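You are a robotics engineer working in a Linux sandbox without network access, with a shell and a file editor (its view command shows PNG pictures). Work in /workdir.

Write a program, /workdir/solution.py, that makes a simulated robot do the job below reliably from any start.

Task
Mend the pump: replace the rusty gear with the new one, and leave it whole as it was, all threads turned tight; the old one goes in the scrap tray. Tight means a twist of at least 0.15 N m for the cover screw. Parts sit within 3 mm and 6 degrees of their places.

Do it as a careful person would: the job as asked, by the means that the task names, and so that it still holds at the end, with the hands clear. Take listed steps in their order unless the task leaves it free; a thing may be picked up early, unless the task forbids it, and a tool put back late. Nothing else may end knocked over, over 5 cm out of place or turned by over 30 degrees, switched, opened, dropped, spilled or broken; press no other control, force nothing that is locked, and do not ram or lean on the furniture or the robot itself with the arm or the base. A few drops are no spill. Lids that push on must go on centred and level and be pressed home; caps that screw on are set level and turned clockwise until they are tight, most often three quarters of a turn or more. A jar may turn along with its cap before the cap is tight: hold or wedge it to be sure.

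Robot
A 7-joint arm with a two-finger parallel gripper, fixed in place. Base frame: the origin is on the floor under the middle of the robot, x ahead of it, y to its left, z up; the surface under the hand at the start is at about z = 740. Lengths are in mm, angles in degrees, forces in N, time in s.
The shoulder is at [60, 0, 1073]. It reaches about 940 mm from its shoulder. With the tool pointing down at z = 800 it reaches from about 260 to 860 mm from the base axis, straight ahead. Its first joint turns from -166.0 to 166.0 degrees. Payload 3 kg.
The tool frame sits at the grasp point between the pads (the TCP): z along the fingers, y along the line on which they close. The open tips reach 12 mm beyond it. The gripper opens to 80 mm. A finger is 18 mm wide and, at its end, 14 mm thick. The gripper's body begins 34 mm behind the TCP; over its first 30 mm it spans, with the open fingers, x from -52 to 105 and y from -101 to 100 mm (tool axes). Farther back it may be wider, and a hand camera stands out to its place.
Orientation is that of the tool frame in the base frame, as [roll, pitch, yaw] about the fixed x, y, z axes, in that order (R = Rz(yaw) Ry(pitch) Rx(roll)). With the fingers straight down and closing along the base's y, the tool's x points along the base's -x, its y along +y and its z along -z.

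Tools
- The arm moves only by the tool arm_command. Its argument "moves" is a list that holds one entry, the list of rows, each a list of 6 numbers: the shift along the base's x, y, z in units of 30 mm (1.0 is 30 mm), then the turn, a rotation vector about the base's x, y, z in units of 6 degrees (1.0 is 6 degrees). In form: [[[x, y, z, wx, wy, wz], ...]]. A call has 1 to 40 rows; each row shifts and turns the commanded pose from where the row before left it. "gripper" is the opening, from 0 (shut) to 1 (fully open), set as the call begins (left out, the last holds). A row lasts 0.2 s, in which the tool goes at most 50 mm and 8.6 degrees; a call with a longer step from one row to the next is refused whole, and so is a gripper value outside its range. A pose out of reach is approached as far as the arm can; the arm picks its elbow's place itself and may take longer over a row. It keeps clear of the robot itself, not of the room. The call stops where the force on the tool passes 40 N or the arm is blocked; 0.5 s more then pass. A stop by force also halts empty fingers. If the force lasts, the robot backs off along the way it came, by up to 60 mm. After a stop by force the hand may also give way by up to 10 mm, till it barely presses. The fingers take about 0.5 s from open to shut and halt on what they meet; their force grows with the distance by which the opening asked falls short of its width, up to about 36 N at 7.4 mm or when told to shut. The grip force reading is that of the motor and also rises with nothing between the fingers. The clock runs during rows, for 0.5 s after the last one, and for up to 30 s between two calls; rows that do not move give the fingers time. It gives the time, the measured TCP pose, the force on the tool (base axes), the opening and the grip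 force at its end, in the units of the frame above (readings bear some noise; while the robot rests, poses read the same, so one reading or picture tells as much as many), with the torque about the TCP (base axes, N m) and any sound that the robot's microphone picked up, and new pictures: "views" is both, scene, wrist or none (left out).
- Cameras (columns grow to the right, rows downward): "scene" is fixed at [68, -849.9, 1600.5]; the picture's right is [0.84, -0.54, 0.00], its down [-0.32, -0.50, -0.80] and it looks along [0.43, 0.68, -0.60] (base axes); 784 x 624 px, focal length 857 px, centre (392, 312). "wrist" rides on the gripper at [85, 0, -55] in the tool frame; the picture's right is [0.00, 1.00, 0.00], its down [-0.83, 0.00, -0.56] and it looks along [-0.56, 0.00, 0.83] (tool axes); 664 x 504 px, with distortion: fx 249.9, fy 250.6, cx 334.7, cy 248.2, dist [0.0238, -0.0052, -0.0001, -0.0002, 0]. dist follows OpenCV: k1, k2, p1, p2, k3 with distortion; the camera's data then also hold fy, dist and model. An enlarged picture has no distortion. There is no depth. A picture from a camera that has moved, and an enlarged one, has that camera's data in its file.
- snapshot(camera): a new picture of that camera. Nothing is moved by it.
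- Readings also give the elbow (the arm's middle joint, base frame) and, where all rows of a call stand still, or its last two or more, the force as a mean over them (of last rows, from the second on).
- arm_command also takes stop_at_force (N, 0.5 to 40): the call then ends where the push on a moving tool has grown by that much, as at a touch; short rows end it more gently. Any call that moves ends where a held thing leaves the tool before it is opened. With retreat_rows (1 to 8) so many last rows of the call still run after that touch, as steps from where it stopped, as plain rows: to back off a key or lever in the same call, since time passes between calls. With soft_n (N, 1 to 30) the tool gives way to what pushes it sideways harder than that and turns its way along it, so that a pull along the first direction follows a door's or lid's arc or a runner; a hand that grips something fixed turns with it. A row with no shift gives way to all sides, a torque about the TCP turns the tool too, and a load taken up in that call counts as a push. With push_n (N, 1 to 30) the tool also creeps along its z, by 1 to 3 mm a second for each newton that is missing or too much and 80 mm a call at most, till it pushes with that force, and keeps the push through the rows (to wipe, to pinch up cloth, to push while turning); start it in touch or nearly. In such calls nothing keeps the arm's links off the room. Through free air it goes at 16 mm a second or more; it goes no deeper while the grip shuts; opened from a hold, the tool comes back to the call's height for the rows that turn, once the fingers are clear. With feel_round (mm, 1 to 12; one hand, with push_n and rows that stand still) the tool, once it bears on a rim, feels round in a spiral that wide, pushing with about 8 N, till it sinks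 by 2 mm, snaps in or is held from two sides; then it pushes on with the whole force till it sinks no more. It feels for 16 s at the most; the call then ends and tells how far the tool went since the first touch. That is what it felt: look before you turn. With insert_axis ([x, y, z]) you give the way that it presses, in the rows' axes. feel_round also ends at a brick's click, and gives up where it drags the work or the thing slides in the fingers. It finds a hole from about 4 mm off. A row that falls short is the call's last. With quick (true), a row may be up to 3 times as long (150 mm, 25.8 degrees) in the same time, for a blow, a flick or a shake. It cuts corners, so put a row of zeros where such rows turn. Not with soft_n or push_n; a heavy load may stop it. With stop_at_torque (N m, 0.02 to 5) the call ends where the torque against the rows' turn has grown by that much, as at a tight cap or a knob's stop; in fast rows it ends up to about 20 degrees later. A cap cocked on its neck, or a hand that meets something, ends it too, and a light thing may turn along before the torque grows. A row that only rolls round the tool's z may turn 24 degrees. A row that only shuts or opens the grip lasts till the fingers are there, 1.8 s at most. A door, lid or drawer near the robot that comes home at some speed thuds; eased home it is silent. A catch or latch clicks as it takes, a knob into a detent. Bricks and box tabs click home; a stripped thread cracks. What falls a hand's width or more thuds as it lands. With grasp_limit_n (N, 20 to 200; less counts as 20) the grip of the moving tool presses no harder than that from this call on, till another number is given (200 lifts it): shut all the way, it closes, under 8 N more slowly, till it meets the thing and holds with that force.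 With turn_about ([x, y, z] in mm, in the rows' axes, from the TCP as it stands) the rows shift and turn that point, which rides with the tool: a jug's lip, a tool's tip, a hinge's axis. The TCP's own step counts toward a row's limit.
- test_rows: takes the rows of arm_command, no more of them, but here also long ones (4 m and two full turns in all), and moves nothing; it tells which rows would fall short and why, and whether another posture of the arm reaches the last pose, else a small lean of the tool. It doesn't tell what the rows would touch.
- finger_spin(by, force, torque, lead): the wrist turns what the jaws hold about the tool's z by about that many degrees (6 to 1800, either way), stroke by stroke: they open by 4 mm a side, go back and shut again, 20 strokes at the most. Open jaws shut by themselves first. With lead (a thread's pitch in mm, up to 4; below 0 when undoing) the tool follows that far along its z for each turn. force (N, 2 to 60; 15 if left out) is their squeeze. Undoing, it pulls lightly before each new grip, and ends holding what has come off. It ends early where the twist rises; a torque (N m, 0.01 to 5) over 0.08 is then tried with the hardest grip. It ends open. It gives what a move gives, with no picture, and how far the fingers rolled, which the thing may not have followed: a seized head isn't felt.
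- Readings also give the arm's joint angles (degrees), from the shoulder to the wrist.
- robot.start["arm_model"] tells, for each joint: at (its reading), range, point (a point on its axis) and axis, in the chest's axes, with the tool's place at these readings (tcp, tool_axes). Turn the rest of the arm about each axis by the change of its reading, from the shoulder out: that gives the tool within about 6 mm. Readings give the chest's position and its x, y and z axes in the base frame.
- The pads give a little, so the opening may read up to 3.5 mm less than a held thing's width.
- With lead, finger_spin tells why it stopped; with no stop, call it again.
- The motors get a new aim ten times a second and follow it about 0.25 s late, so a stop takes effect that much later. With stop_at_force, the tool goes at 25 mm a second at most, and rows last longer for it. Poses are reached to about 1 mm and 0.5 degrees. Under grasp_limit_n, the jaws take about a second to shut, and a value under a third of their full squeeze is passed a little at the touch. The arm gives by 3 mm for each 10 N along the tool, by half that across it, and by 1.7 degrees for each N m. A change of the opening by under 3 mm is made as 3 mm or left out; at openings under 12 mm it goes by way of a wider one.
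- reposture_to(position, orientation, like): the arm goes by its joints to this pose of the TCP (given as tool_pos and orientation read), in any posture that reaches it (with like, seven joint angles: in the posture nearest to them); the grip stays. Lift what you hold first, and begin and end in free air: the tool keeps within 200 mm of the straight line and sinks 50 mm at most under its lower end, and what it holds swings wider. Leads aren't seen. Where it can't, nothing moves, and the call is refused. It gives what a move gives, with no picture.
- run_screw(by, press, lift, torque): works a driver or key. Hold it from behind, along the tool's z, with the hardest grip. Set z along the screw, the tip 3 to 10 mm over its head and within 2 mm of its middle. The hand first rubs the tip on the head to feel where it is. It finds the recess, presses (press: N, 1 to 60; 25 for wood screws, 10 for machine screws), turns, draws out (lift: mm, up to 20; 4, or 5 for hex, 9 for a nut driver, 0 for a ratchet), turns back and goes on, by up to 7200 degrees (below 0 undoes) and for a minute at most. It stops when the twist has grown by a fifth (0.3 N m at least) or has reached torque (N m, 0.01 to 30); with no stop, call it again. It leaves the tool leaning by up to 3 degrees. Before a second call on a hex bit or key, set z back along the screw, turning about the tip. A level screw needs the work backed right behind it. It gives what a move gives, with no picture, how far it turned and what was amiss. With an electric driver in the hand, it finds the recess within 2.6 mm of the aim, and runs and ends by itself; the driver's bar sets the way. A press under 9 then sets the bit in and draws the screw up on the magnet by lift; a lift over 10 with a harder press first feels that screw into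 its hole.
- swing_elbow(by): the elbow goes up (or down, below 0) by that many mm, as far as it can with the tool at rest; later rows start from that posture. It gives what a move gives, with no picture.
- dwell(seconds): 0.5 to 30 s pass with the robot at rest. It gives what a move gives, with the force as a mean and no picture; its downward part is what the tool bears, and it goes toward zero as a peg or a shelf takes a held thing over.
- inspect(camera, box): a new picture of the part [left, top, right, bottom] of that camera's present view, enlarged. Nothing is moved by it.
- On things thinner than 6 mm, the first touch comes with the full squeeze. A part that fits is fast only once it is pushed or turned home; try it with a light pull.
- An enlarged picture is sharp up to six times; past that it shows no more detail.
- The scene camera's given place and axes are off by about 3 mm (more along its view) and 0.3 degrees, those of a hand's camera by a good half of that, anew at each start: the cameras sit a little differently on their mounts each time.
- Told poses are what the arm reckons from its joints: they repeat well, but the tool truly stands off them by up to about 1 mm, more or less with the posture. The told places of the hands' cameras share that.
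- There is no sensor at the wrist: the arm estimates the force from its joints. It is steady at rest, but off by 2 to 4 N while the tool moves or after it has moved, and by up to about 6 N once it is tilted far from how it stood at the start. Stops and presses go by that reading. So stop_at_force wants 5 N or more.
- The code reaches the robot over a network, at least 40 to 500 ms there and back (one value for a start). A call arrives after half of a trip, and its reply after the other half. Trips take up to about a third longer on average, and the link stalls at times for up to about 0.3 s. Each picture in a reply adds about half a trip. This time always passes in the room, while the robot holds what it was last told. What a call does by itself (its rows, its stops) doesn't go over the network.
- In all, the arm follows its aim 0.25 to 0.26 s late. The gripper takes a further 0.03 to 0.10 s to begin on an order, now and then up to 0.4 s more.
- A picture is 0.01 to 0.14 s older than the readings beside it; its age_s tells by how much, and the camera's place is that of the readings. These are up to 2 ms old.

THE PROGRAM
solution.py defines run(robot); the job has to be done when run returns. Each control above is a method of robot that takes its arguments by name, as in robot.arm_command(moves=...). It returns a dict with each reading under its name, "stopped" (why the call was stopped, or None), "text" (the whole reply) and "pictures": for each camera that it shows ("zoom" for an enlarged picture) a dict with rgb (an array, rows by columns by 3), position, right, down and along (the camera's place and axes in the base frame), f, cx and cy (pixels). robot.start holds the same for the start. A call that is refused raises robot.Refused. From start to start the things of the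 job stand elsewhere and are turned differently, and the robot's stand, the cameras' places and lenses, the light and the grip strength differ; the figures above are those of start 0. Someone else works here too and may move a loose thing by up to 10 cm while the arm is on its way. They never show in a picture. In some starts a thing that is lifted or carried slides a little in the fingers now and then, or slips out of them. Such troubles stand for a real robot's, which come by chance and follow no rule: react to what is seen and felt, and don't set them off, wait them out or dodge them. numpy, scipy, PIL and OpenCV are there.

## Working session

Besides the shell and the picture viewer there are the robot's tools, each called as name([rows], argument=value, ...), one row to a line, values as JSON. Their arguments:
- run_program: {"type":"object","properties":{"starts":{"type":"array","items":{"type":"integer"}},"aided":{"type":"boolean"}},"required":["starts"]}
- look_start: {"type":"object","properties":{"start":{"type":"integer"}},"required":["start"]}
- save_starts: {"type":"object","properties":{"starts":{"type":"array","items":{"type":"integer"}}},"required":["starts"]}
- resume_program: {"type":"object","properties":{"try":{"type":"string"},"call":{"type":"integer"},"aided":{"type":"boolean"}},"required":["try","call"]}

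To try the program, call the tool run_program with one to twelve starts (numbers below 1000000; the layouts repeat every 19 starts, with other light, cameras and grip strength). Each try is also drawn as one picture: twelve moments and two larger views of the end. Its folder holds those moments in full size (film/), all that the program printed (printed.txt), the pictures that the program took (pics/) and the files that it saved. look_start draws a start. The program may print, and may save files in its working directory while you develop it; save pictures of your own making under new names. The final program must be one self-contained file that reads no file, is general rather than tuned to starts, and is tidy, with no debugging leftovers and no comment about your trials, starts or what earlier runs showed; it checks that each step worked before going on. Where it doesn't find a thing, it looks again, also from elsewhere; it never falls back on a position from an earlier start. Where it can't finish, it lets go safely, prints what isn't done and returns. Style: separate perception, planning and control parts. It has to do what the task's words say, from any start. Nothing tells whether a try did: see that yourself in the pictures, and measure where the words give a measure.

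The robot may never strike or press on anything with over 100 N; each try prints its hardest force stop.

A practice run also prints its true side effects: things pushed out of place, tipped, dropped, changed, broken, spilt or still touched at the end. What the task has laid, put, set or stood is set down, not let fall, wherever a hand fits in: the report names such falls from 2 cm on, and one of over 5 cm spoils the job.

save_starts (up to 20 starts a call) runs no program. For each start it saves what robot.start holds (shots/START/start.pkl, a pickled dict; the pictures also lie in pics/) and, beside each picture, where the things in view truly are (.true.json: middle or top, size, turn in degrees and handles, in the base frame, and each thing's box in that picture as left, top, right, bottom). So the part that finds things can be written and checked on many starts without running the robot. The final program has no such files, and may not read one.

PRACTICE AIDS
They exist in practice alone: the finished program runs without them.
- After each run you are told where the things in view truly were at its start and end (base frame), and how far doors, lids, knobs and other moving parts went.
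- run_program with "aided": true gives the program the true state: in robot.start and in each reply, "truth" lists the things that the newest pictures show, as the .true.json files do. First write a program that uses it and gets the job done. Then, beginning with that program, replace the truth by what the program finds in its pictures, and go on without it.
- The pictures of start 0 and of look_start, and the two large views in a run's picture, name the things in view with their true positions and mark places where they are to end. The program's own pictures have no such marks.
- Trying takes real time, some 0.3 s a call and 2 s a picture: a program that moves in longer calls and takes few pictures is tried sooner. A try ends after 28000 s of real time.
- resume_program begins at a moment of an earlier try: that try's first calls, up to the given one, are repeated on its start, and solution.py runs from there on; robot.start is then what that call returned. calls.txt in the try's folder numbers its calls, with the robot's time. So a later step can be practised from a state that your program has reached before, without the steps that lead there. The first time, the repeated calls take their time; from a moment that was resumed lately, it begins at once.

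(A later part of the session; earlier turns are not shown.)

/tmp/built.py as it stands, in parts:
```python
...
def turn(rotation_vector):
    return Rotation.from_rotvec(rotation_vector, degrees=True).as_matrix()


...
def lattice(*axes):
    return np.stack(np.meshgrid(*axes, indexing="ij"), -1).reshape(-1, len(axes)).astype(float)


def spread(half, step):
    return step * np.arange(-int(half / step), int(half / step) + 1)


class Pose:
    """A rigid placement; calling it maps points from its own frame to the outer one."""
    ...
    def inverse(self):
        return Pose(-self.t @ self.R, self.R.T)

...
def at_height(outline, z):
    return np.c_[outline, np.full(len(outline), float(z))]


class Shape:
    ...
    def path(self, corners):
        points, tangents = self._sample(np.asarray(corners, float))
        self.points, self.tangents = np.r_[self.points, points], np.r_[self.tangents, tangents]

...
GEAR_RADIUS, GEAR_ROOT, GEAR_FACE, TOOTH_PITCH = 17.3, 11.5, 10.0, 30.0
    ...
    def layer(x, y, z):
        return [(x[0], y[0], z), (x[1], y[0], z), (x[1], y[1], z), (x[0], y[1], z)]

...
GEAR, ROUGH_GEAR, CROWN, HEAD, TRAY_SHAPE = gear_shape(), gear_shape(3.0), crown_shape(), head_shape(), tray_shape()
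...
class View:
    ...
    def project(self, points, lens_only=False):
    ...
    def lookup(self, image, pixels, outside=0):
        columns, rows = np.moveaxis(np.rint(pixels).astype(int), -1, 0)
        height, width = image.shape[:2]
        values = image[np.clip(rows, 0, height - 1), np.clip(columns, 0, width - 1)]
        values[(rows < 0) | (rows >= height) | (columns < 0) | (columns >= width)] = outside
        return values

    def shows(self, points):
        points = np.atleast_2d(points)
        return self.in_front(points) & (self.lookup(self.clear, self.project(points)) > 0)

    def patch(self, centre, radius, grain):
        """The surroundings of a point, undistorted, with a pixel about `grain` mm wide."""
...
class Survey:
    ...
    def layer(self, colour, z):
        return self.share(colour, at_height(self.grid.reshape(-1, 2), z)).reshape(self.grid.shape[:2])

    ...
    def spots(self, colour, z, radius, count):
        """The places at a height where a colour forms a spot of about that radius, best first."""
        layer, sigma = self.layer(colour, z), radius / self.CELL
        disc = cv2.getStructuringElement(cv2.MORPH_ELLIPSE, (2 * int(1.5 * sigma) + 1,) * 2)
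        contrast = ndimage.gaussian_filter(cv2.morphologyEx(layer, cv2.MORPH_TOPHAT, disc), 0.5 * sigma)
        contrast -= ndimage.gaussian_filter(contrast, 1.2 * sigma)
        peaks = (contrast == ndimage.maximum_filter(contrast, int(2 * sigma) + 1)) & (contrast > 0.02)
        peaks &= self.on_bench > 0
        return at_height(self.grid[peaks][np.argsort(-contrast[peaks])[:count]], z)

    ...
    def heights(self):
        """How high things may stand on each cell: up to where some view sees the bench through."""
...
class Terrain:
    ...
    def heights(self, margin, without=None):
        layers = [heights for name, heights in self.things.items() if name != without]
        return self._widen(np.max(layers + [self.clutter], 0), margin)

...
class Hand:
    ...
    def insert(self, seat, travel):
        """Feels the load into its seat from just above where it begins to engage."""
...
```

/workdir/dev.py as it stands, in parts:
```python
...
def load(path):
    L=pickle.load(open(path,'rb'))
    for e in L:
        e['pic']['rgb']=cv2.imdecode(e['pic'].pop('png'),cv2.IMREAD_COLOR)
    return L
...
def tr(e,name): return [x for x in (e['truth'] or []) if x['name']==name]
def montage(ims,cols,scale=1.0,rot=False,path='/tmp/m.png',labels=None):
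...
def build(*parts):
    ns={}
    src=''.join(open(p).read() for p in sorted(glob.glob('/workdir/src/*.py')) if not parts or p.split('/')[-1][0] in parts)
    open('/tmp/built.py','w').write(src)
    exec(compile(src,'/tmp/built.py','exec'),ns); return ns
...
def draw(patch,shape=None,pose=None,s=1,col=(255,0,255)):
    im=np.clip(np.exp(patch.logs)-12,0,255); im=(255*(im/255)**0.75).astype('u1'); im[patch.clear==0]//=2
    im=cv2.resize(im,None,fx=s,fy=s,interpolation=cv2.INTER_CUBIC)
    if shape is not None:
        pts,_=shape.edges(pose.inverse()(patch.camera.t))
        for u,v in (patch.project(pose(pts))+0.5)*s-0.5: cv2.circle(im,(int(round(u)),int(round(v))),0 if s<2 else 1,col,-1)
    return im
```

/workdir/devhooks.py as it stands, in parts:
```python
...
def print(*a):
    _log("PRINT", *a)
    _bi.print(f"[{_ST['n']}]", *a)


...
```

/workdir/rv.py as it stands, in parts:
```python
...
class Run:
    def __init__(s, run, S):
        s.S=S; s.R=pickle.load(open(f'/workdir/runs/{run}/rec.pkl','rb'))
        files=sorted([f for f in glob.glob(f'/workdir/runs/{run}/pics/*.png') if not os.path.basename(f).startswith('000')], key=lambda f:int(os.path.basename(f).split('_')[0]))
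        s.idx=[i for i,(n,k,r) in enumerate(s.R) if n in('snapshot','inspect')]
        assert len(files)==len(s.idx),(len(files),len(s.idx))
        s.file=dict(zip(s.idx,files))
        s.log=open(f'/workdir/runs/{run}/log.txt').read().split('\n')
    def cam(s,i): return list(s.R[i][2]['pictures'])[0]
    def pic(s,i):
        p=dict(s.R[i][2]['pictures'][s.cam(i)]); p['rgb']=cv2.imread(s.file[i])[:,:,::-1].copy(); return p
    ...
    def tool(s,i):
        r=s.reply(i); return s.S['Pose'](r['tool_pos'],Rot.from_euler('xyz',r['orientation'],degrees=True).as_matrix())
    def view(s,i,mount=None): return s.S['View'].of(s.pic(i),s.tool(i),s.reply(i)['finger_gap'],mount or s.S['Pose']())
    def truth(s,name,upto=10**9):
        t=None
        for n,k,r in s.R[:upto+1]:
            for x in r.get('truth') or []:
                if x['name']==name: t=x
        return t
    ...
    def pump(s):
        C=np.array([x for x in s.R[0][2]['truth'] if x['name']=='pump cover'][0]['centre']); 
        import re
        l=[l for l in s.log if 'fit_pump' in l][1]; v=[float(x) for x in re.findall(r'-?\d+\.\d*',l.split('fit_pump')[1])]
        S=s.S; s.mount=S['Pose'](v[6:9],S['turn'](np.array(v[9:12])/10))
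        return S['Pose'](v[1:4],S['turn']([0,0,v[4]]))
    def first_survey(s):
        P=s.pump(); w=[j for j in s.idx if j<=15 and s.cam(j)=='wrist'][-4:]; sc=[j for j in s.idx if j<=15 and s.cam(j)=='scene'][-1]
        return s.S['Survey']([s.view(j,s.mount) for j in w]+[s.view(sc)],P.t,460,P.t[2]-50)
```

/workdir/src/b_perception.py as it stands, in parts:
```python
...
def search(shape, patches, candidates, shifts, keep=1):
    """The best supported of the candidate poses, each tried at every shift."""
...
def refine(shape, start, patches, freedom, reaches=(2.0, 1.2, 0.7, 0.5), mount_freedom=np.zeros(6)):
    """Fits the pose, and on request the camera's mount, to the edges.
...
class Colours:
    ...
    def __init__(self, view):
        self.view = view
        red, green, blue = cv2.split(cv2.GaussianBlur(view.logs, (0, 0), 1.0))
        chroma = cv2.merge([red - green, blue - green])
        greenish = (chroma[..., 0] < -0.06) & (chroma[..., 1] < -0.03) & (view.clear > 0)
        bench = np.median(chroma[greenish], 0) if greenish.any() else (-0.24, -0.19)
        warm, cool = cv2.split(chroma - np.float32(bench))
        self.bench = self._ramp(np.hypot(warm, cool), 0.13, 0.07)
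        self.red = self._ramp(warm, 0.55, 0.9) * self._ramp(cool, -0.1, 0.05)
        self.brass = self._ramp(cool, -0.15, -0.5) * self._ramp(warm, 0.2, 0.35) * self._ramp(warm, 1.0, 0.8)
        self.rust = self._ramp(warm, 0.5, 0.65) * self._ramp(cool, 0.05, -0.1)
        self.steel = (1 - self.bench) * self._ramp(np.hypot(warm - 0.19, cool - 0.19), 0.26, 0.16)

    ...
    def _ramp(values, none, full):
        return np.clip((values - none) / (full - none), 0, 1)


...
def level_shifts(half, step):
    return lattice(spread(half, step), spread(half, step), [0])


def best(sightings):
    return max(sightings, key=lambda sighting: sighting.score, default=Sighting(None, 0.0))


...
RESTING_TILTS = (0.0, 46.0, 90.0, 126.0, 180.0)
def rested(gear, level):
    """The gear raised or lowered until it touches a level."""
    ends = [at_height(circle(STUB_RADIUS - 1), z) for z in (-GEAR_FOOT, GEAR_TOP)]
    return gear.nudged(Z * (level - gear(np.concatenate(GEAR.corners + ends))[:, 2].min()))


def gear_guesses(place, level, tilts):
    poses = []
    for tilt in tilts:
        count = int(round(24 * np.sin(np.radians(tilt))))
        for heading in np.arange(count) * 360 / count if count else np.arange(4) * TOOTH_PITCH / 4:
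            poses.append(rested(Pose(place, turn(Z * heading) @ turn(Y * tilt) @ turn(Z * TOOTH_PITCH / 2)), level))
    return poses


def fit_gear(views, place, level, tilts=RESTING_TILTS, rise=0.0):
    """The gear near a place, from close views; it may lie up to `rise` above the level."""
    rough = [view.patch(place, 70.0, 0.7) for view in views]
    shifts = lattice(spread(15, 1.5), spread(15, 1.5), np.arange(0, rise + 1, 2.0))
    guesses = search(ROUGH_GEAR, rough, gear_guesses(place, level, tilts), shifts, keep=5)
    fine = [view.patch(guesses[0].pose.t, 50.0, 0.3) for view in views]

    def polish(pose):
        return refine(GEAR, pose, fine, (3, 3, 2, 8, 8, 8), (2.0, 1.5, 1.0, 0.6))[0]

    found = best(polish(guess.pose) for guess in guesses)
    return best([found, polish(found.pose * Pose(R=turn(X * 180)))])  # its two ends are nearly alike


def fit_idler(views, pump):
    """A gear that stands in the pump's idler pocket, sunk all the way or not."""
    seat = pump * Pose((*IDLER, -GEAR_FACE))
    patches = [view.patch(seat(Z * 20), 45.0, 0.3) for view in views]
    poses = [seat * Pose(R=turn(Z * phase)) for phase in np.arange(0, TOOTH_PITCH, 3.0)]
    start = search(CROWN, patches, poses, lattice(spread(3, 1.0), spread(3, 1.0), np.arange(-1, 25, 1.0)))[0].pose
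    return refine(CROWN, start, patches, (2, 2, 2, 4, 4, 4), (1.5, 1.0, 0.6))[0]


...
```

View /tmp/m.png

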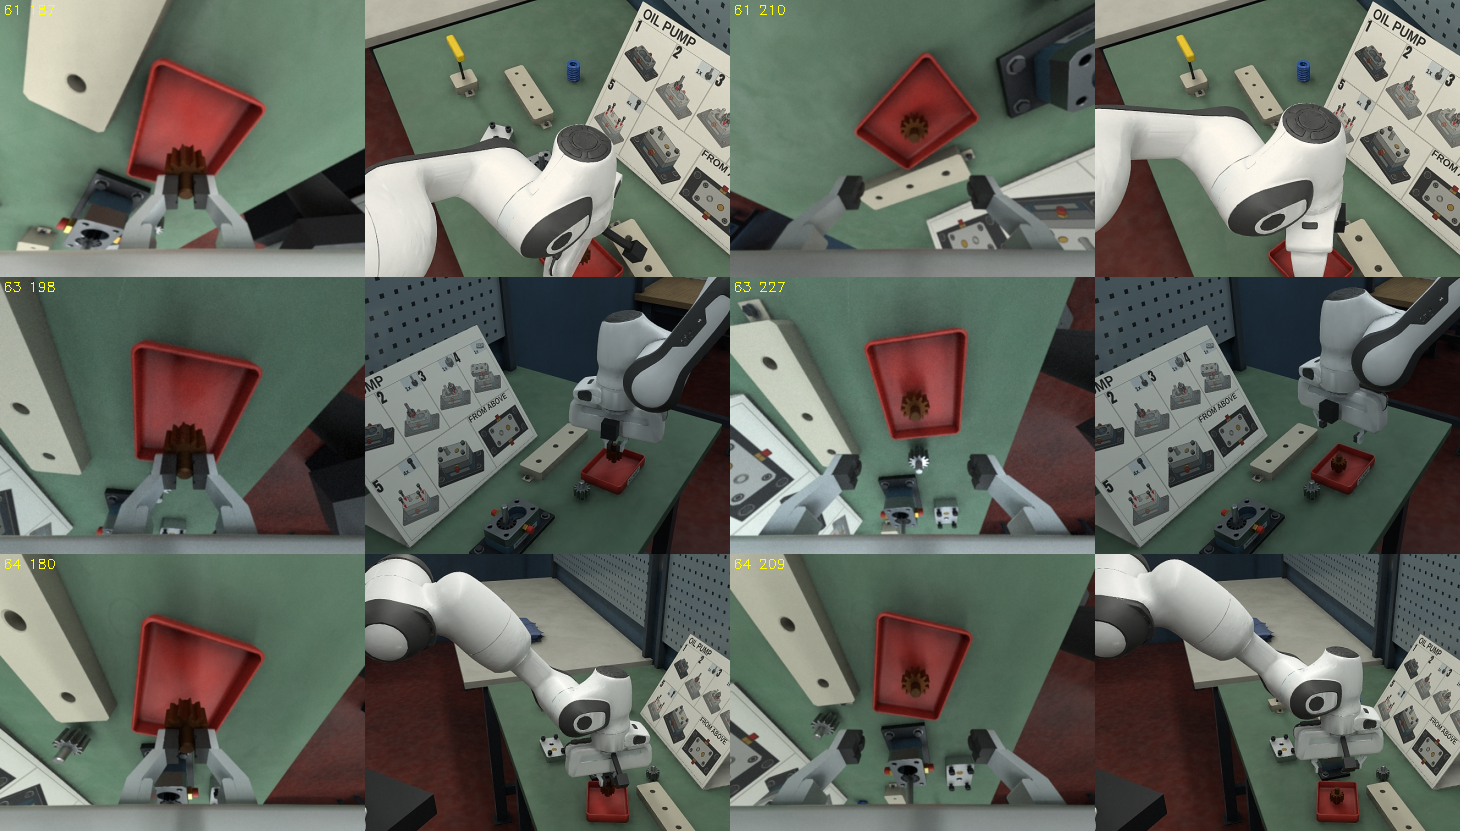

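```bash
cd /workdir && export OMP_NUM_THREADS=1 OPENBLAS_NUM_THREADS=1 && python - <<'E'
s=open('rv.py').read()
s=s.replace("""        assert len(files)==len(s.idx),(len(files),len(s.idx))
        s.file=dict(zip(s.idx,files))
""","""        owners=[i for i,(n,k,r) in enumerate(s.R) if i for c in r['pictures']]
        assert len(files)==len(owners),(len(files),len(owners))
        s.file=dict(zip(owners,files))
""")
open('rv.py','w').write(s)
E
python - <<'E'
import dev, rv, numpy as np, cv2
np.set_printoptions(precision=0,suppress=True)
S=dev.build()
r=rv.Run('023_start70',S); sv=r.first_survey(); P=r.pump()
sp=sv.spots('steel',762,18.0,8); print(P.inverse()(sp))
T=S['Terrain'](sv)
ims=[r.pic(j)['rgb'] for j in [j for j in r.idx if j<=15 and r.cam(j)=='wrist'][-4:]][:3]
f=lambda a:cv2.resize((np.clip(a,0,1)*255).astype('u1')[::-1,::-1],(504,504),interpolation=0)
ims+=[f(sv.layer('steel',762)),f((sv.heights()-740)/270),f((T.clutter-740)/270)]
dev.montage(ims,3,0.7)
E
```

```text
[[ -36.  376.  -28.]
 [ -65.  376.  -28.]
 [ 396.  254.  -28.]
 [ 110. -139.  -28.]
 [ 280.   87.  -28.]
 [  77.  184.  -28.]
 [  54.  201.  -28.]
 [ -48.  297.  -28.]]
```

View /tmp/m.png

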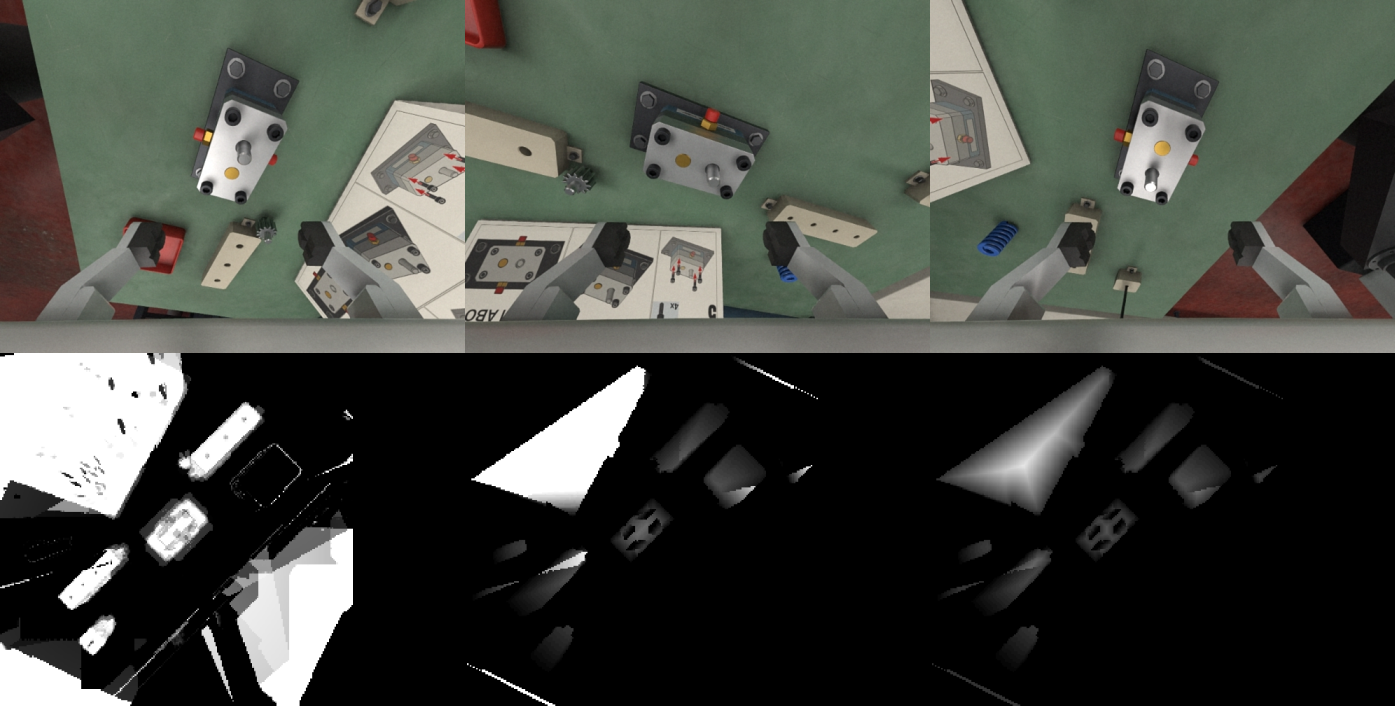

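```bash
cd /workdir && export OMP_NUM_THREADS=1 OPENBLAS_NUM_THREADS=1 && cat > /tmp/t5.py <<'E'
import sys; sys.path.insert(0,'/workdir')
import dev, rv, numpy as np, cv2
np.set_printoptions(precision=2,suppress=True)
S=dev.build()
def chroma(view):
    red, green, blue = cv2.split(cv2.GaussianBlur(view.logs, (0, 0), 1.0))
    c = cv2.merge([red - green, blue - green])
    g = (c[..., 0] < -0.06) & (c[..., 1] < -0.03) & (view.clear > 0)
    return np.dstack([c-np.median(c[g],0), green-np.median(green[g])])
ims=[]
for run in ['021_start58','021_start60','021_start63','021_start66','021_start68','023_start70','023_start72','023_start75']:
    r=rv.Run(run,S); sv=r.first_survey(); P=r.pump(); G=np.array(r.truth('new gear',40)['centre'])
    C=[chroma(v) for v in sv.views]
    def st(pts):
        x=np.concatenate([v.lookup(c,v.project(pts))[v.shows(pts)] for v,c in zip(sv.views[:4],C)])
        return np.percentile(x,[15,50,85],axis=0).T
    print(run[-2:],'gear',*st(G+S['lattice'](*[np.arange(-8,9,2.)]*3)))
    v=sv.views[1]; c=C[1]
    ims.append(np.clip(np.dstack([c[...,0]*400,(c[...,0]-c[...,1])*600+100,c[...,1]*600+60]),0,255).astype('u1'))
dev.montage(ims,4,0.55)
E
python /tmp/t5.py
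```

```text
58 gear [0.09 0.16 0.2 ] [0.11 0.15 0.17] [-0.53 -0.12  0.55]
60 gear [0.12 0.16 0.18] [0.1  0.15 0.16] [-0.46 -0.09  0.25]
63 gear [0.01 0.14 0.18] [0.06 0.14 0.16] [-0.73 -0.12  0.46]
66 gear [0.08 0.14 0.17] [0.07 0.11 0.16] [-1.09 -0.53 -0.25]
68 gear [0.12 0.16 0.17] [0.13 0.16 0.17] [-0.33 -0.1   0.2 ]
70 gear [0.02 0.13 0.16] [0.03 0.14 0.16] [-0.76 -0.26 -0.06]
72 gear [0.12 0.16 0.17] [0.06 0.13 0.16] [-1.08 -0.37 -0.2 ]
75 gear [0.13 0.17 0.21] [0.1  0.15 0.17] [-0.47 -0.1   0.59]
```

View /tmp/m.png

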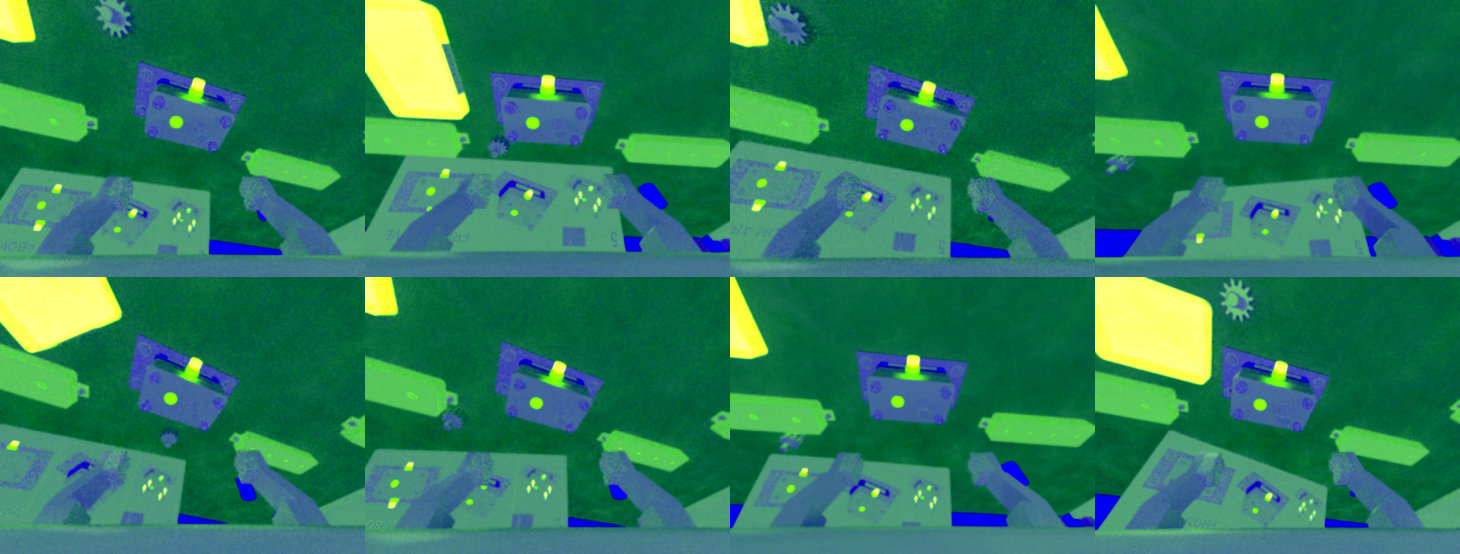

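```bash
cd /workdir && export OMP_NUM_THREADS=1 OPENBLAS_NUM_THREADS=1 && python - <<'E'
p='src/b_perception.py'; s=open(p).read()
s=s.replace("self.steel = (1 - self.bench) * self._ramp(np.hypot(warm - 0.19, cool - 0.19), 0.26, 0.16)",
"self.steel = self._ramp(cool, 0.04, 0.1) * self._ramp(np.abs(warm - cool + 0.03), 0.15, 0.08)")
s=s.replace('''def fit_gear(views,''','''def rank_gears(survey, colour):
    """Sightings of a gear on the bench, sought round each spot of its colour."""
    found = []
    for spot in survey.spots(colour, survey.level + 20, 18.0, 8):
        patches = survey.patches(spot, 60.0, 0.9)
        if patches:
            rough = search(ROUGH_GEAR, patches, gear_guesses(spot, survey.level, RESTING_TILTS), level_shifts(14, 2.0))[0]
            found.append(refine(ROUGH_GEAR, rough.pose, patches, (3, 3, 2, 6, 6, 6), (2.5, 1.5))[0])
    return sorted(found, key=lambda sighting: -sighting.score)


def fit_gear(views,''')
open(p,'w').write(s)
E
cat >> rv.py <<'E'
    def panoramas(s):
        """(last index, survey) for each later panorama"""
        P=s.pump(); out=[]
        for i in s.idx:
            if i>40 and s.cam(i)=='scene' and all(j in s.idx and s.cam(j)=='wrist' for j in (i-1,i-3,i-5,i-7)):
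                out.append(i)
        return out
    def survey_at(s,i):
        P=s.pump(); return s.S['Survey']([s.view(j,s.mount) for j in (i-7,i-5,i-3,i-1)]+[s.view(i)],s.tool(i).t,420,P.t[2]-50)
E
cat > /tmp/t6.py <<'E'
import sys; sys.path.insert(0,'/workdir')
import dev, rv, numpy as np, cv2, glob, os, time
np.set_printoptions(precision=0,suppress=True)
S=dev.build()
def test(tag,r,sv,name,i):
    T=r.truth(name,i); P=r.pump()
    if T is None or not 745<T['centre'][2]<775: return
    G=np.array(T['centre']); col='steel' if name=='new gear' else 'rust'
    t=time.time(); sp=sv.spots(col,sv.level+20,18.0,8); d=[S['level_distance'](x,G) for x in sp]
    f=S['rank_gears'](sv,col); e=[S['level_distance'](x.pose.t,G) for x in f]
    k=[j for j,x in enumerate(e) if x<10]; false=[x for x,y in zip(f,e) if y>25]
    print(tag,name[0],f"t{T['tilt']} spot#{np.argmin(d) if d else -1} {min(d,default=99):.0f}mm", f"true#{k[0]} {f[k[0]].score:.2f} {e[k[0]]:.0f}mm t{f[k[0]].pose.tilt:.0f}" if k else 'MISSED', f"false {false[0].score:.2f} {P.inverse()(false[0].pose.t)[:2]}" if false else '', flush=True)
part=int(sys.argv[1])
runs=sorted(glob.glob('/workdir/runs/02[13]_start*'))
for run in runs[part::2]:
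    run=os.path.basename(run); r=rv.Run(run,S)
    test(run[-2:]+' first',r,r.first_survey(),'new gear',40)
    if run.startswith('023'):
        seen=set()
        for i in r.panoramas():
            for name in ('new gear','rusty gear'):
                T=r.truth(name,i); key=(name,tuple(np.round(np.array(T['centre'])/8))) if T else None
                if key and key not in seen and T['tilt']>5:
                    seen.add(key); test(f'{run[-2:]} {i}',r,r.survey_at(i),name,i)
E
(python /tmp/t6.py 0 > /tmp/o0.txt 2>&1 & python /tmp/t6.py 1 > /tmp/o1.txt 2>&1; wait); sort /tmp/o0.txt /tmp/o1.txt
```

```text
58 first n t0 spot#0 6mm true#0 0.36 1mm t1 false 0.12 [-19. -70.]
59 first n t0 spot#0 6mm true#0 0.27 1mm t2 false 0.17 [ 314. -214.]
60 first n t0 spot#0 4mm true#0 0.33 1mm t1 false 0.24 [  64. -587.]
61 first n t0 spot#0 5mm true#0 0.37 1mm t0 false 0.18 [ 67. 606.]
62 first n t0 spot#0 10mm true#0 0.31 2mm t2 false 0.21 [ 246. -184.]
63 first n t0 spot#0 13mm true#0 0.30 1mm t1 false 0.20 [ 209. -307.]
64 first n t0 spot#0 10mm true#0 0.31 1mm t2 false 0.16 [ 259. -146.]
65 first n t0 spot#0 5mm true#0 0.36 2mm t2 false 0.16 [ 258. -202.]
66 first n t0 spot#0 16mm true#1 0.11 1mm t2 false 0.14 [307.  25.]
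67 first n t0 spot#0 7mm true#0 0.36 2mm t2 false 0.15 [ -34. -152.]
68 first n t0 spot#0 3mm true#0 0.31 2mm t1 false 0.27 [441. 187.]
69 first n t0 spot#0 5mm true#0 0.29 2mm t1 false 0.24 [ 58. 612.]
70 486 r t90 spot#0 1mm true#0 0.52 1mm t90 false 0.15 [-100. -216.]
70 523 n t47 spot#1 16mm MISSED false 0.20 [-132.  276.]
70 523 r t90 spot#0 4mm true#0 0.27 1mm t90 false 0.15 [ -31. -220.]
70 643 r t90 spot#0 9mm true#0 0.14 4mm t126 false 0.14 [ 295. -230.]
70 first n t0 spot#0 11mm true#0 0.24 1mm t1 false 0.14 [-27. -66.]
71 250 n t46 spot#0 1mm true#0 0.38 3mm t46 false 0.19 [ 221. -115.]
71 first n t0 spot#0 6mm true#0 0.40 2mm t2 false 0.21 [228. -72.]
72 first n t0 spot#0 13mm true#0 0.18 5mm t1 false 0.13 [ 320. -360.]
73 236 n t126 spot#0 2mm true#0 0.34 2mm t125 false 0.17 [ -83. -114.]
73 first n t0 spot#0 12mm true#0 0.26 1mm t1 false 0.24 [ 241. -172.]
74 201 r t90 spot#0 5mm true#0 0.50 3mm t90 false 0.11 [ -61. -108.]
74 283 n t90 spot#0 2mm true#0 0.41 3mm t88 false 0.21 [141. -83.]
74 283 r t90 spot#0 1mm true#0 0.22 5mm t89 false 0.12 [48.  2.]
74 first n t0 spot#0 6mm true#0 0.33 1mm t1 false 0.19 [462. 207.]
75 first n t0 spot#0 4mm true#0 0.35 2mm t1 false 0.27 [-54. 616.]
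76 201 r t90 spot#0 3mm true#0 0.54 4mm t88 false 0.19 [-102. -217.]
76 271 r t90 spot#0 12mm true#0 0.36 8mm t90 false 0.21 [-44.  -0.]
76 first n t0 spot#0 12mm true#0 0.35 1mm t1 false 0.20 [ 278. -255.]
77 first n t0 spot#0 4mm true#0 0.37 2mm t0 false 0.15 [ 276. -193.]
78 first n t0 spot#0 6mm true#0 0.38 1mm t3 false 0.15 [260. -88.]
79 204 r t90 spot#0 1mm true#0 0.58 3mm t88 false 0.18 [223.  -1.]
79 first n t0 spot#0 3mm true#0 0.35 2mm t1 false 0.15 [194. 148.]
```

```bash
cd /workdir && export OMP_NUM_THREADS=1 OPENBLAS_NUM_THREADS=1 && cat >> rv.py <<'E'
    def closes(s,i,n=3):
        s.pump(); return [s.view(j,s.mount) for j in [j for j in s.idx if j<=i and s.cam(j)=='zoom'][-n:]]
E
python - <<'E'
import dev, rv, numpy as np, cv2, rec
np.set_printoptions(precision=1,suppress=True)
S=dev.build()
last=None
for i,(n,k,r) in enumerate(rec.load('023_start74')[:230]):
    for x in r.get('truth') or []:
        if x['name']=='pump scrap' and x['top']!=last: last=x['top']; print(i,last)
ims=[]
for run,i,name,fit in [('023_start74',299,'new gear',1),('023_start74',227,'rusty gear',1),('023_start75',202,'rusty gear',0),('023_start76',262,'new gear',0),('023_start77',201,'rusty gear',0),('023_start70',634,'new gear',0)]:
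    r=rv.Run(run,S); V=r.closes(i); G=np.array(r.truth(name,i)['centre']); P=r.pump()
    f=S['fit_gear'](V,G,P.t[2]-50,rise=4.0) if fit else None
    if f: print(f.score,f.pose.t-G,f.pose.axis)
    ims+=[dev.draw(v.patch(G,34,0.3),S['GEAR'] if f else None,f and f.pose) for v in V]
ims=[cv2.resize(i,(250,250)) for i in ims]
dev.montage(ims,6)
E
```

```text
0 [499.0, 279.0, 744.0]
183 [503.0, 262.0, 744.0]
0.2919183671474457 [2.7 2.9 0.2] [-0.7 -0.7  0. ]
0.5896422266960144 [2.3 1.3 1.2] [-0.7 -0.7 -0. ]
```

View /tmp/m.png

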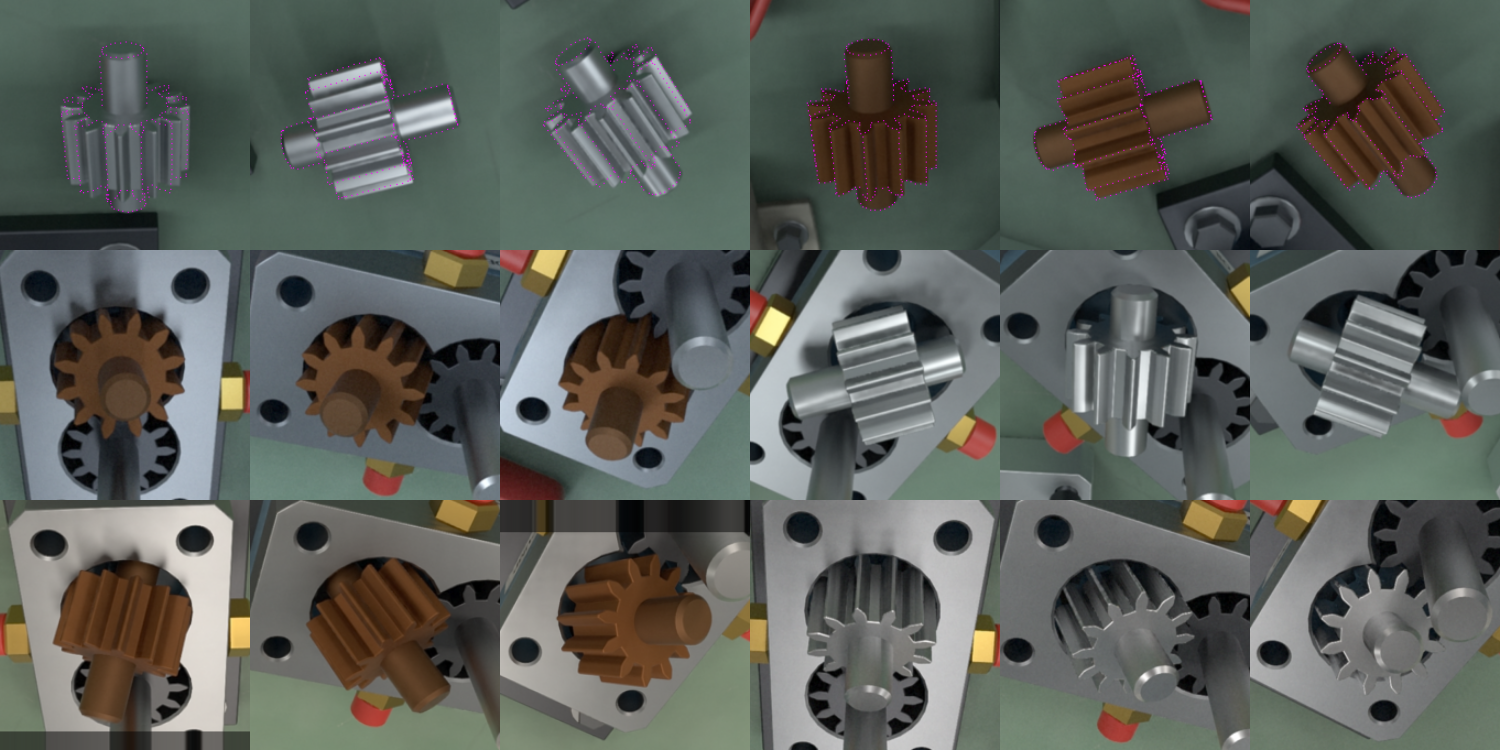

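```bash
cd /workdir && export OMP_NUM_THREADS=1 OPENBLAS_NUM_THREADS=1 && python - <<'E'
p='src/b_perception.py'; s=open(p).read()
a=s.index('def gear_guesses('); b=s.index('def fit_idler(')
s=s[:a]+'''def gear_attitudes(tilts):
    for tilt in tilts:
        count = int(round(24 * np.sin(np.radians(tilt))))
        for heading in np.arange(count) * 360 / count if count else np.arange(4) * TOOTH_PITCH / 4:
            yield turn(Z * heading) @ turn(Y * tilt) @ turn(Z * TOOTH_PITCH / 2)


def fit_gear(views, poses, shifts):
    """The gear that fits close views best, starting from each pose at each shift."""
    rough = [view.patch(poses[0].t + shifts.mean(0), 75.0, 0.7) for view in views]
    guesses = search(ROUGH_GEAR, rough, poses, shifts, keep=6)
    fine = [view.patch(guesses[0].pose.t, 55.0, 0.3) for view in views]

    def polish(starts):
        return best(refine(GEAR, start.pose, fine, (3, 3, 3, 8, 8, 8), (2.0, 1.5, 1.0, 0.6))[0] for start in starts)

    found = polish(guesses)
    alike = [found.pose * Pose(R=turn(X * end) @ turn(Z * phase)) for end in (0, 180) for phase in range(0, 30, 6)]
    return best([found, polish(search(GEAR, fine, alike, lattice(*[spread(4, 0.8)] * 3), keep=4))])


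def fit_resting_gear(views, place, level):
    poses = [rested(Pose(place, R), level) for R in gear_attitudes(RESTING_TILTS)]
    return fit_gear(views, poses, lattice(spread(18, 1.5), spread(18, 1.5), (0, 2, 4)))


def fit_propped_gear(views, place):
    """A gear at any slant, as when it leans on something."""
    poses = [Pose(place, R @ turn(Z * phase)) for R in gear_attitudes(range(0, 91, 15)) for phase in (0, 15)]
    return fit_gear(views, poses, lattice(*[spread(14, 2.0)] * 3))


'''+s[b:]
open(p,'w').write(s)
E
cat > /tmp/t7.py <<'E'
import sys; sys.path.insert(0,'/workdir')
import dev, rv, numpy as np, cv2, glob, os, time, re
np.set_printoptions(precision=1,suppress=True)
S=dev.build()
def rep(tag,f,T,t,V):
    c=f.pose(S['Z']*2)
    print(tag,f"{f.score:.2f} err {c-T['centre']} tilt {f.pose.tilt:.0f}/{T['tilt']} rusty {S['is_rusty'](V,f.pose)} {time.time()-t:.0f}s",flush=True)
if sys.argv[1]=='0':
  for run,i,name in [('023_start75',202,'rusty gear'),('023_start76',262,'new gear'),('023_start77',201,'rusty gear'),('023_start70',634,'new gear'),('023_start71',241,'new gear'),('023_start78',226,'new gear'),('023_start73',191,'rusty gear')]:
    r=rv.Run(run,S); V=r.closes(i); T=r.truth(name,i); P=r.pump(); t=time.time()
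    f=S['fit_propped_gear'](V,P((0,-15,10))); rep(f'{run} {i} {P.inverse()(f.pose.t)}',f,T,t,V)
else:
  for st in (70,73,74,76,79,72):
    r=rv.Run(f'023_start{st}',S); P=r.pump(); n=0
    for k,l in enumerate(r.log):
        if ' fit_gear' in l and n<5:
            i=int(l[1:].split()[0]); v=[float(x) for x in re.findall(r'-?\d+\.\d*',l.split('fit_gear')[1])]
            if i<100 and st!=70 or v[3]>-10: continue
            place=P(v[1:4]); Ts=[x for x in (r.truth('new gear',i),r.truth('rusty gear',i)) if x]
            T=min(Ts,key=lambda x:np.linalg.norm(x['centre']-place)); V=r.closes(i); t=time.time(); n+=1
            rep(f'{st} {i} was {v[0]:.2f} ->',S['fit_resting_gear'](V,place+(4,-5,0),P.t[2]-50),T,t,V)
E
(python /tmp/t7.py 0 > /tmp/o0.txt 2>&1 & python /tmp/t7.py 1 > /tmp/o1.txt 2>&1; wait); cat /tmp/o0.txt /tmp/o1.txt
```

```text
023_start75 202 [ -0.1 -16.1   0.5] 0.51 err [ 2.7 -0.2 -0.2] tilt 15/15 rusty True 18s
023_start76 262 [  2.  -13.3   7.5] 0.60 err [-1.   0.9 -0.6] tilt 81/80 rusty False 19s
023_start77 201 [  0.7 -14.7   4.6] 0.53 err [-0.9  1.9  1. ] tilt 39/39 rusty True 16s
023_start70 634 [ -0.2 -13.8   0.7] 0.38 err [ 0.2  0.8 -0.2] tilt 18/20 rusty False 15s
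023_start71 241 [ 11.2 -23.8  -0.5] 0.16 err [-88.4  92.4  29.5] tilt 106/46 rusty False 16s
023_start78 226 [ 11.4 -23.9  -2.2] 0.16 err [  5.9 -25.9 -26.3] tilt 104/0 rusty False 14s
023_start73 191 [-2.8 -4.8  4.7] 0.12 err [-9.   1.6 13.8] tilt 90/0 rusty True 17s
70 72 was 0.10 -> 0.09 err [-654.7  201.3  -10. ] tilt 90/0 rusty True 4s
70 78 was 0.23 -> 0.52 err [ 0.9  0.5 -0.1] tilt 0/0 rusty False 6s
70 120 was 0.07 -> 0.08 err [-652.5  386.2   -5. ] tilt 135/0 rusty False 5s
70 194 was 0.03 -> 0.09 err [-654.   388.     0.2] tilt 54/0 rusty False 6s
70 200 was 0.09 -> 0.10 err [-640.4  231.3   -2.2] tilt 128/0 rusty False 4s
73 210 was 0.64 -> 0.65 err [ 0.1 -1.7  0.7] tilt 0/0 rusty True 5s
73 217 was 0.51 -> 0.50 err [ 0.7 -1.5  0.6] tilt 0/0 rusty False 6s
73 227 was 0.07 -> 0.10 err [ 59.  -24.8   5. ] tilt 90/126 rusty False 5s
73 242 was 0.48 -> 0.49 err [-0.  -1.1  1.1] tilt 126/126 rusty False 4s
73 260 was 0.55 -> 0.56 err [ 0.3 -1.7  0.6] tilt 90/90 rusty False 4s
74 192 was 0.08 -> 0.09 err [-83.7 -19.8  -3.8] tilt 86/90 rusty False 4s
74 207 was 0.34 -> 0.63 err [0.8 0.2 1.1] tilt 90/90 rusty True 4s
74 227 was 0.33 -> 0.62 err [0.9 0.1 1. ] tilt 90/90 rusty True 4s
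74 251 was 0.67 -> 0.67 err [1.1 0.7 1.2] tilt 90/90 rusty True 4s
74 258 was 0.54 -> 0.54 err [1.  0.8 0.1] tilt 0/0 rusty False 5s
76 192 was 0.13 -> 0.13 err [16.5  6.2 -1.8] tilt 89/0 rusty False 4s
76 207 was 0.65 -> 0.67 err [-1.3  0.8 -0. ] tilt 90/90 rusty True 6s
76 237 was 0.60 -> 0.61 err [-1.   1.2 -0.2] tilt 90/90 rusty True 6s
76 244 was 0.50 -> 0.51 err [-1.4  1.1 -1. ] tilt 0/0 rusty False 4s
76 277 was 0.12 -> 0.12 err [ 237.8 -176.9  -39.8] tilt 121/80 rusty False 4s
79 195 was 0.12 -> 0.19 err [-57.7  -8.9  -2. ] tilt 92/90 rusty False 4s
79 210 was 0.62 -> 0.64 err [ 0.2 -1.3  1.6] tilt 90/90 rusty True 4s
79 230 was 0.66 -> 0.65 err [ 0.3 -0.6  0.6] tilt 90/90 rusty True 4s
79 237 was 0.50 -> 0.50 err [-0.2 -1.5  0.1] tilt 1/0 rusty False 5s
79 253 was 0.49 -> 0.49 err [-0.1 -1.5  0.8] tilt 45/46 rusty False 4s
72 191 was 0.12 -> 0.17 err [-153.3  146.8  -12.7] tilt 91/0 rusty False 7s
72 206 was 0.19 -> 0.20 err [-176.2   26.6   -5.5] tilt 86/0 rusty False 7s
72 212 was 0.17 -> 0.18 err [-212.8   26.8   -5.9] tilt 84/0 rusty False 4s
72 218 was 0.07 -> 0.10 err [164.3 164.5  -1.8] tilt 88/0 rusty False 5s
72 233 was 0.19 -> 0.20 err [-176.1   26.3   -2. ] tilt 85/0 rusty False 8s
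```

```bash
cd /workdir && export OMP_NUM_THREADS=1 OPENBLAS_NUM_THREADS=1 && cat > /tmp/t8.py <<'E'
import sys; sys.path.insert(0,'/workdir')
import dev, rv, numpy as np, cv2, glob, os, time
np.set_printoptions(precision=0,suppress=True)
S=dev.build()
src=open('/tmp/built.py').read().replace("return at_height(self.grid[peaks][np.argsort(-contrast[peaks])[:count]], z)","return np.c_[self.grid[peaks], contrast[peaks]][np.argsort(-contrast[peaks])[:count]]")
exec(compile(src,'x','exec'),S)
def test(tag,r,sv,name,i):
    T=r.truth(name,i); P=r.pump()
    if T is None or not 745<T['centre'][2]<775: return
    G=np.array(T['centre']); col='steel' if name=='new gear' else 'rust'
    sp=sv.spots(col,sv.level+20,18.0,8); tr=[x for x in sp if S['level_distance'](x,G)<20]; fa=[x for x in sp if S['level_distance'](x,G)>30]
    print(tag,name[0],f"{tr[0][2]:.2f}" if tr else 'none', ' '.join(f"{x[2]:.2f}{P.inverse()(x)[:2]}" for x in fa[:2]),flush=True)
part=int(sys.argv[1])
runs=sorted(glob.glob('/workdir/runs/02[13]_start*'))
for run in runs[part::2]:
    run=os.path.basename(run); r=rv.Run(run,S)
    test(run[-2:]+' first',r,r.first_survey(),'new gear',40)
    if run.startswith('023'):
        seen=set()
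        for i in r.panoramas():
            for name in ('new gear','rusty gear'):
                T=r.truth(name,i); key=(name,tuple(np.round(np.array(T['centre'])/8))) if T else None
                if key and key not in seen and T['tilt']>5:
                    seen.add(key); test(f'{run[-2:]} {i}',r,r.survey_at(i),name,i)
E
(python /tmp/t8.py 0 > /tmp/o0.txt 2>&1 & python /tmp/t8.py 1 > /tmp/o1.txt 2>&1; wait); sort /tmp/o0.txt /tmp/o1.txt | tr -s ' ' | tr -d '.' | paste - - 
```

```text
58 first n 045 034[ 306 -101] 031[ 26 -65]	59 first n 055 029[ 28 -62] 028[252 -87]
60 first n 045 036[ 68 -583] 030[181 153]	61 first n 048 036[ 65 588] 034[-59 589]
62 first n 054 035[ -54 -552] 032[ 25 -65]	63 first n 049 029[ 215 -101] 029[ 26 -65]
64 first n 052 030[317 28] 029[ 25 -65]	65 first n 043 026[ 26 -65] 026[ 212 -184]
66 first n 047 032[221 186] 031[ 28 -62]	67 first n 054 040[ 34 -571] 031[ 25 -65]
68 first n 052 030[430 187] 027[ 26 -65]	69 first n 054 031[ 249 -118] 031[ 23 -62]
70 486 r 051 006[44 16] 006[-41 16]	70 523 n 046 046[-25 -77] 045[ 17 -79]
70 523 r 053 012[-34 34] 010[60 36]	70 643 r 048 015[ -43 -197] 011[-105 -192]
70 first n 052 030[ 25 -65] 021[-26 -65]	71 250 n 055 043[ 84 -544] 043[-118 -117]
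71 first n 052 028[ 212 -325] 028[ 28 -62]	72 first n 048 028[ 28 -64] 023[24 64]
73 236 n 049 045[ -86 -120] 045[-115 -120]	73 first n 046 032[ 28 -62] 026[-25 -65]
74 201 r 051 004[-120 -208] 004[53 4]	74 283 n 054 045[128 -96] 044[145 -68]
74 283 r 051 008[-70 -90] 006[ -10 -121]	74 first n 043 025[-26 -65] 025[ 25 -65]
75 first n 042 037[-54 597] 031[ 54 597]	76 201 r 049 005[53 13] 004[-35 14]
76 271 r 050 014[ -41 -197] 012[ -93 -197]	76 first n 054 029[ 316 -280] 027[ 432 -348]
77 first n 053 032[303 -99] 031[ 26 -65]	78 first n 055 035[ -52 -549] 033[ 277 -182]
79 204 r 049 005[ 19 -222] 004[ -75 -128]	79 first n 049 029[181 153] 024[ 26 -65]
```

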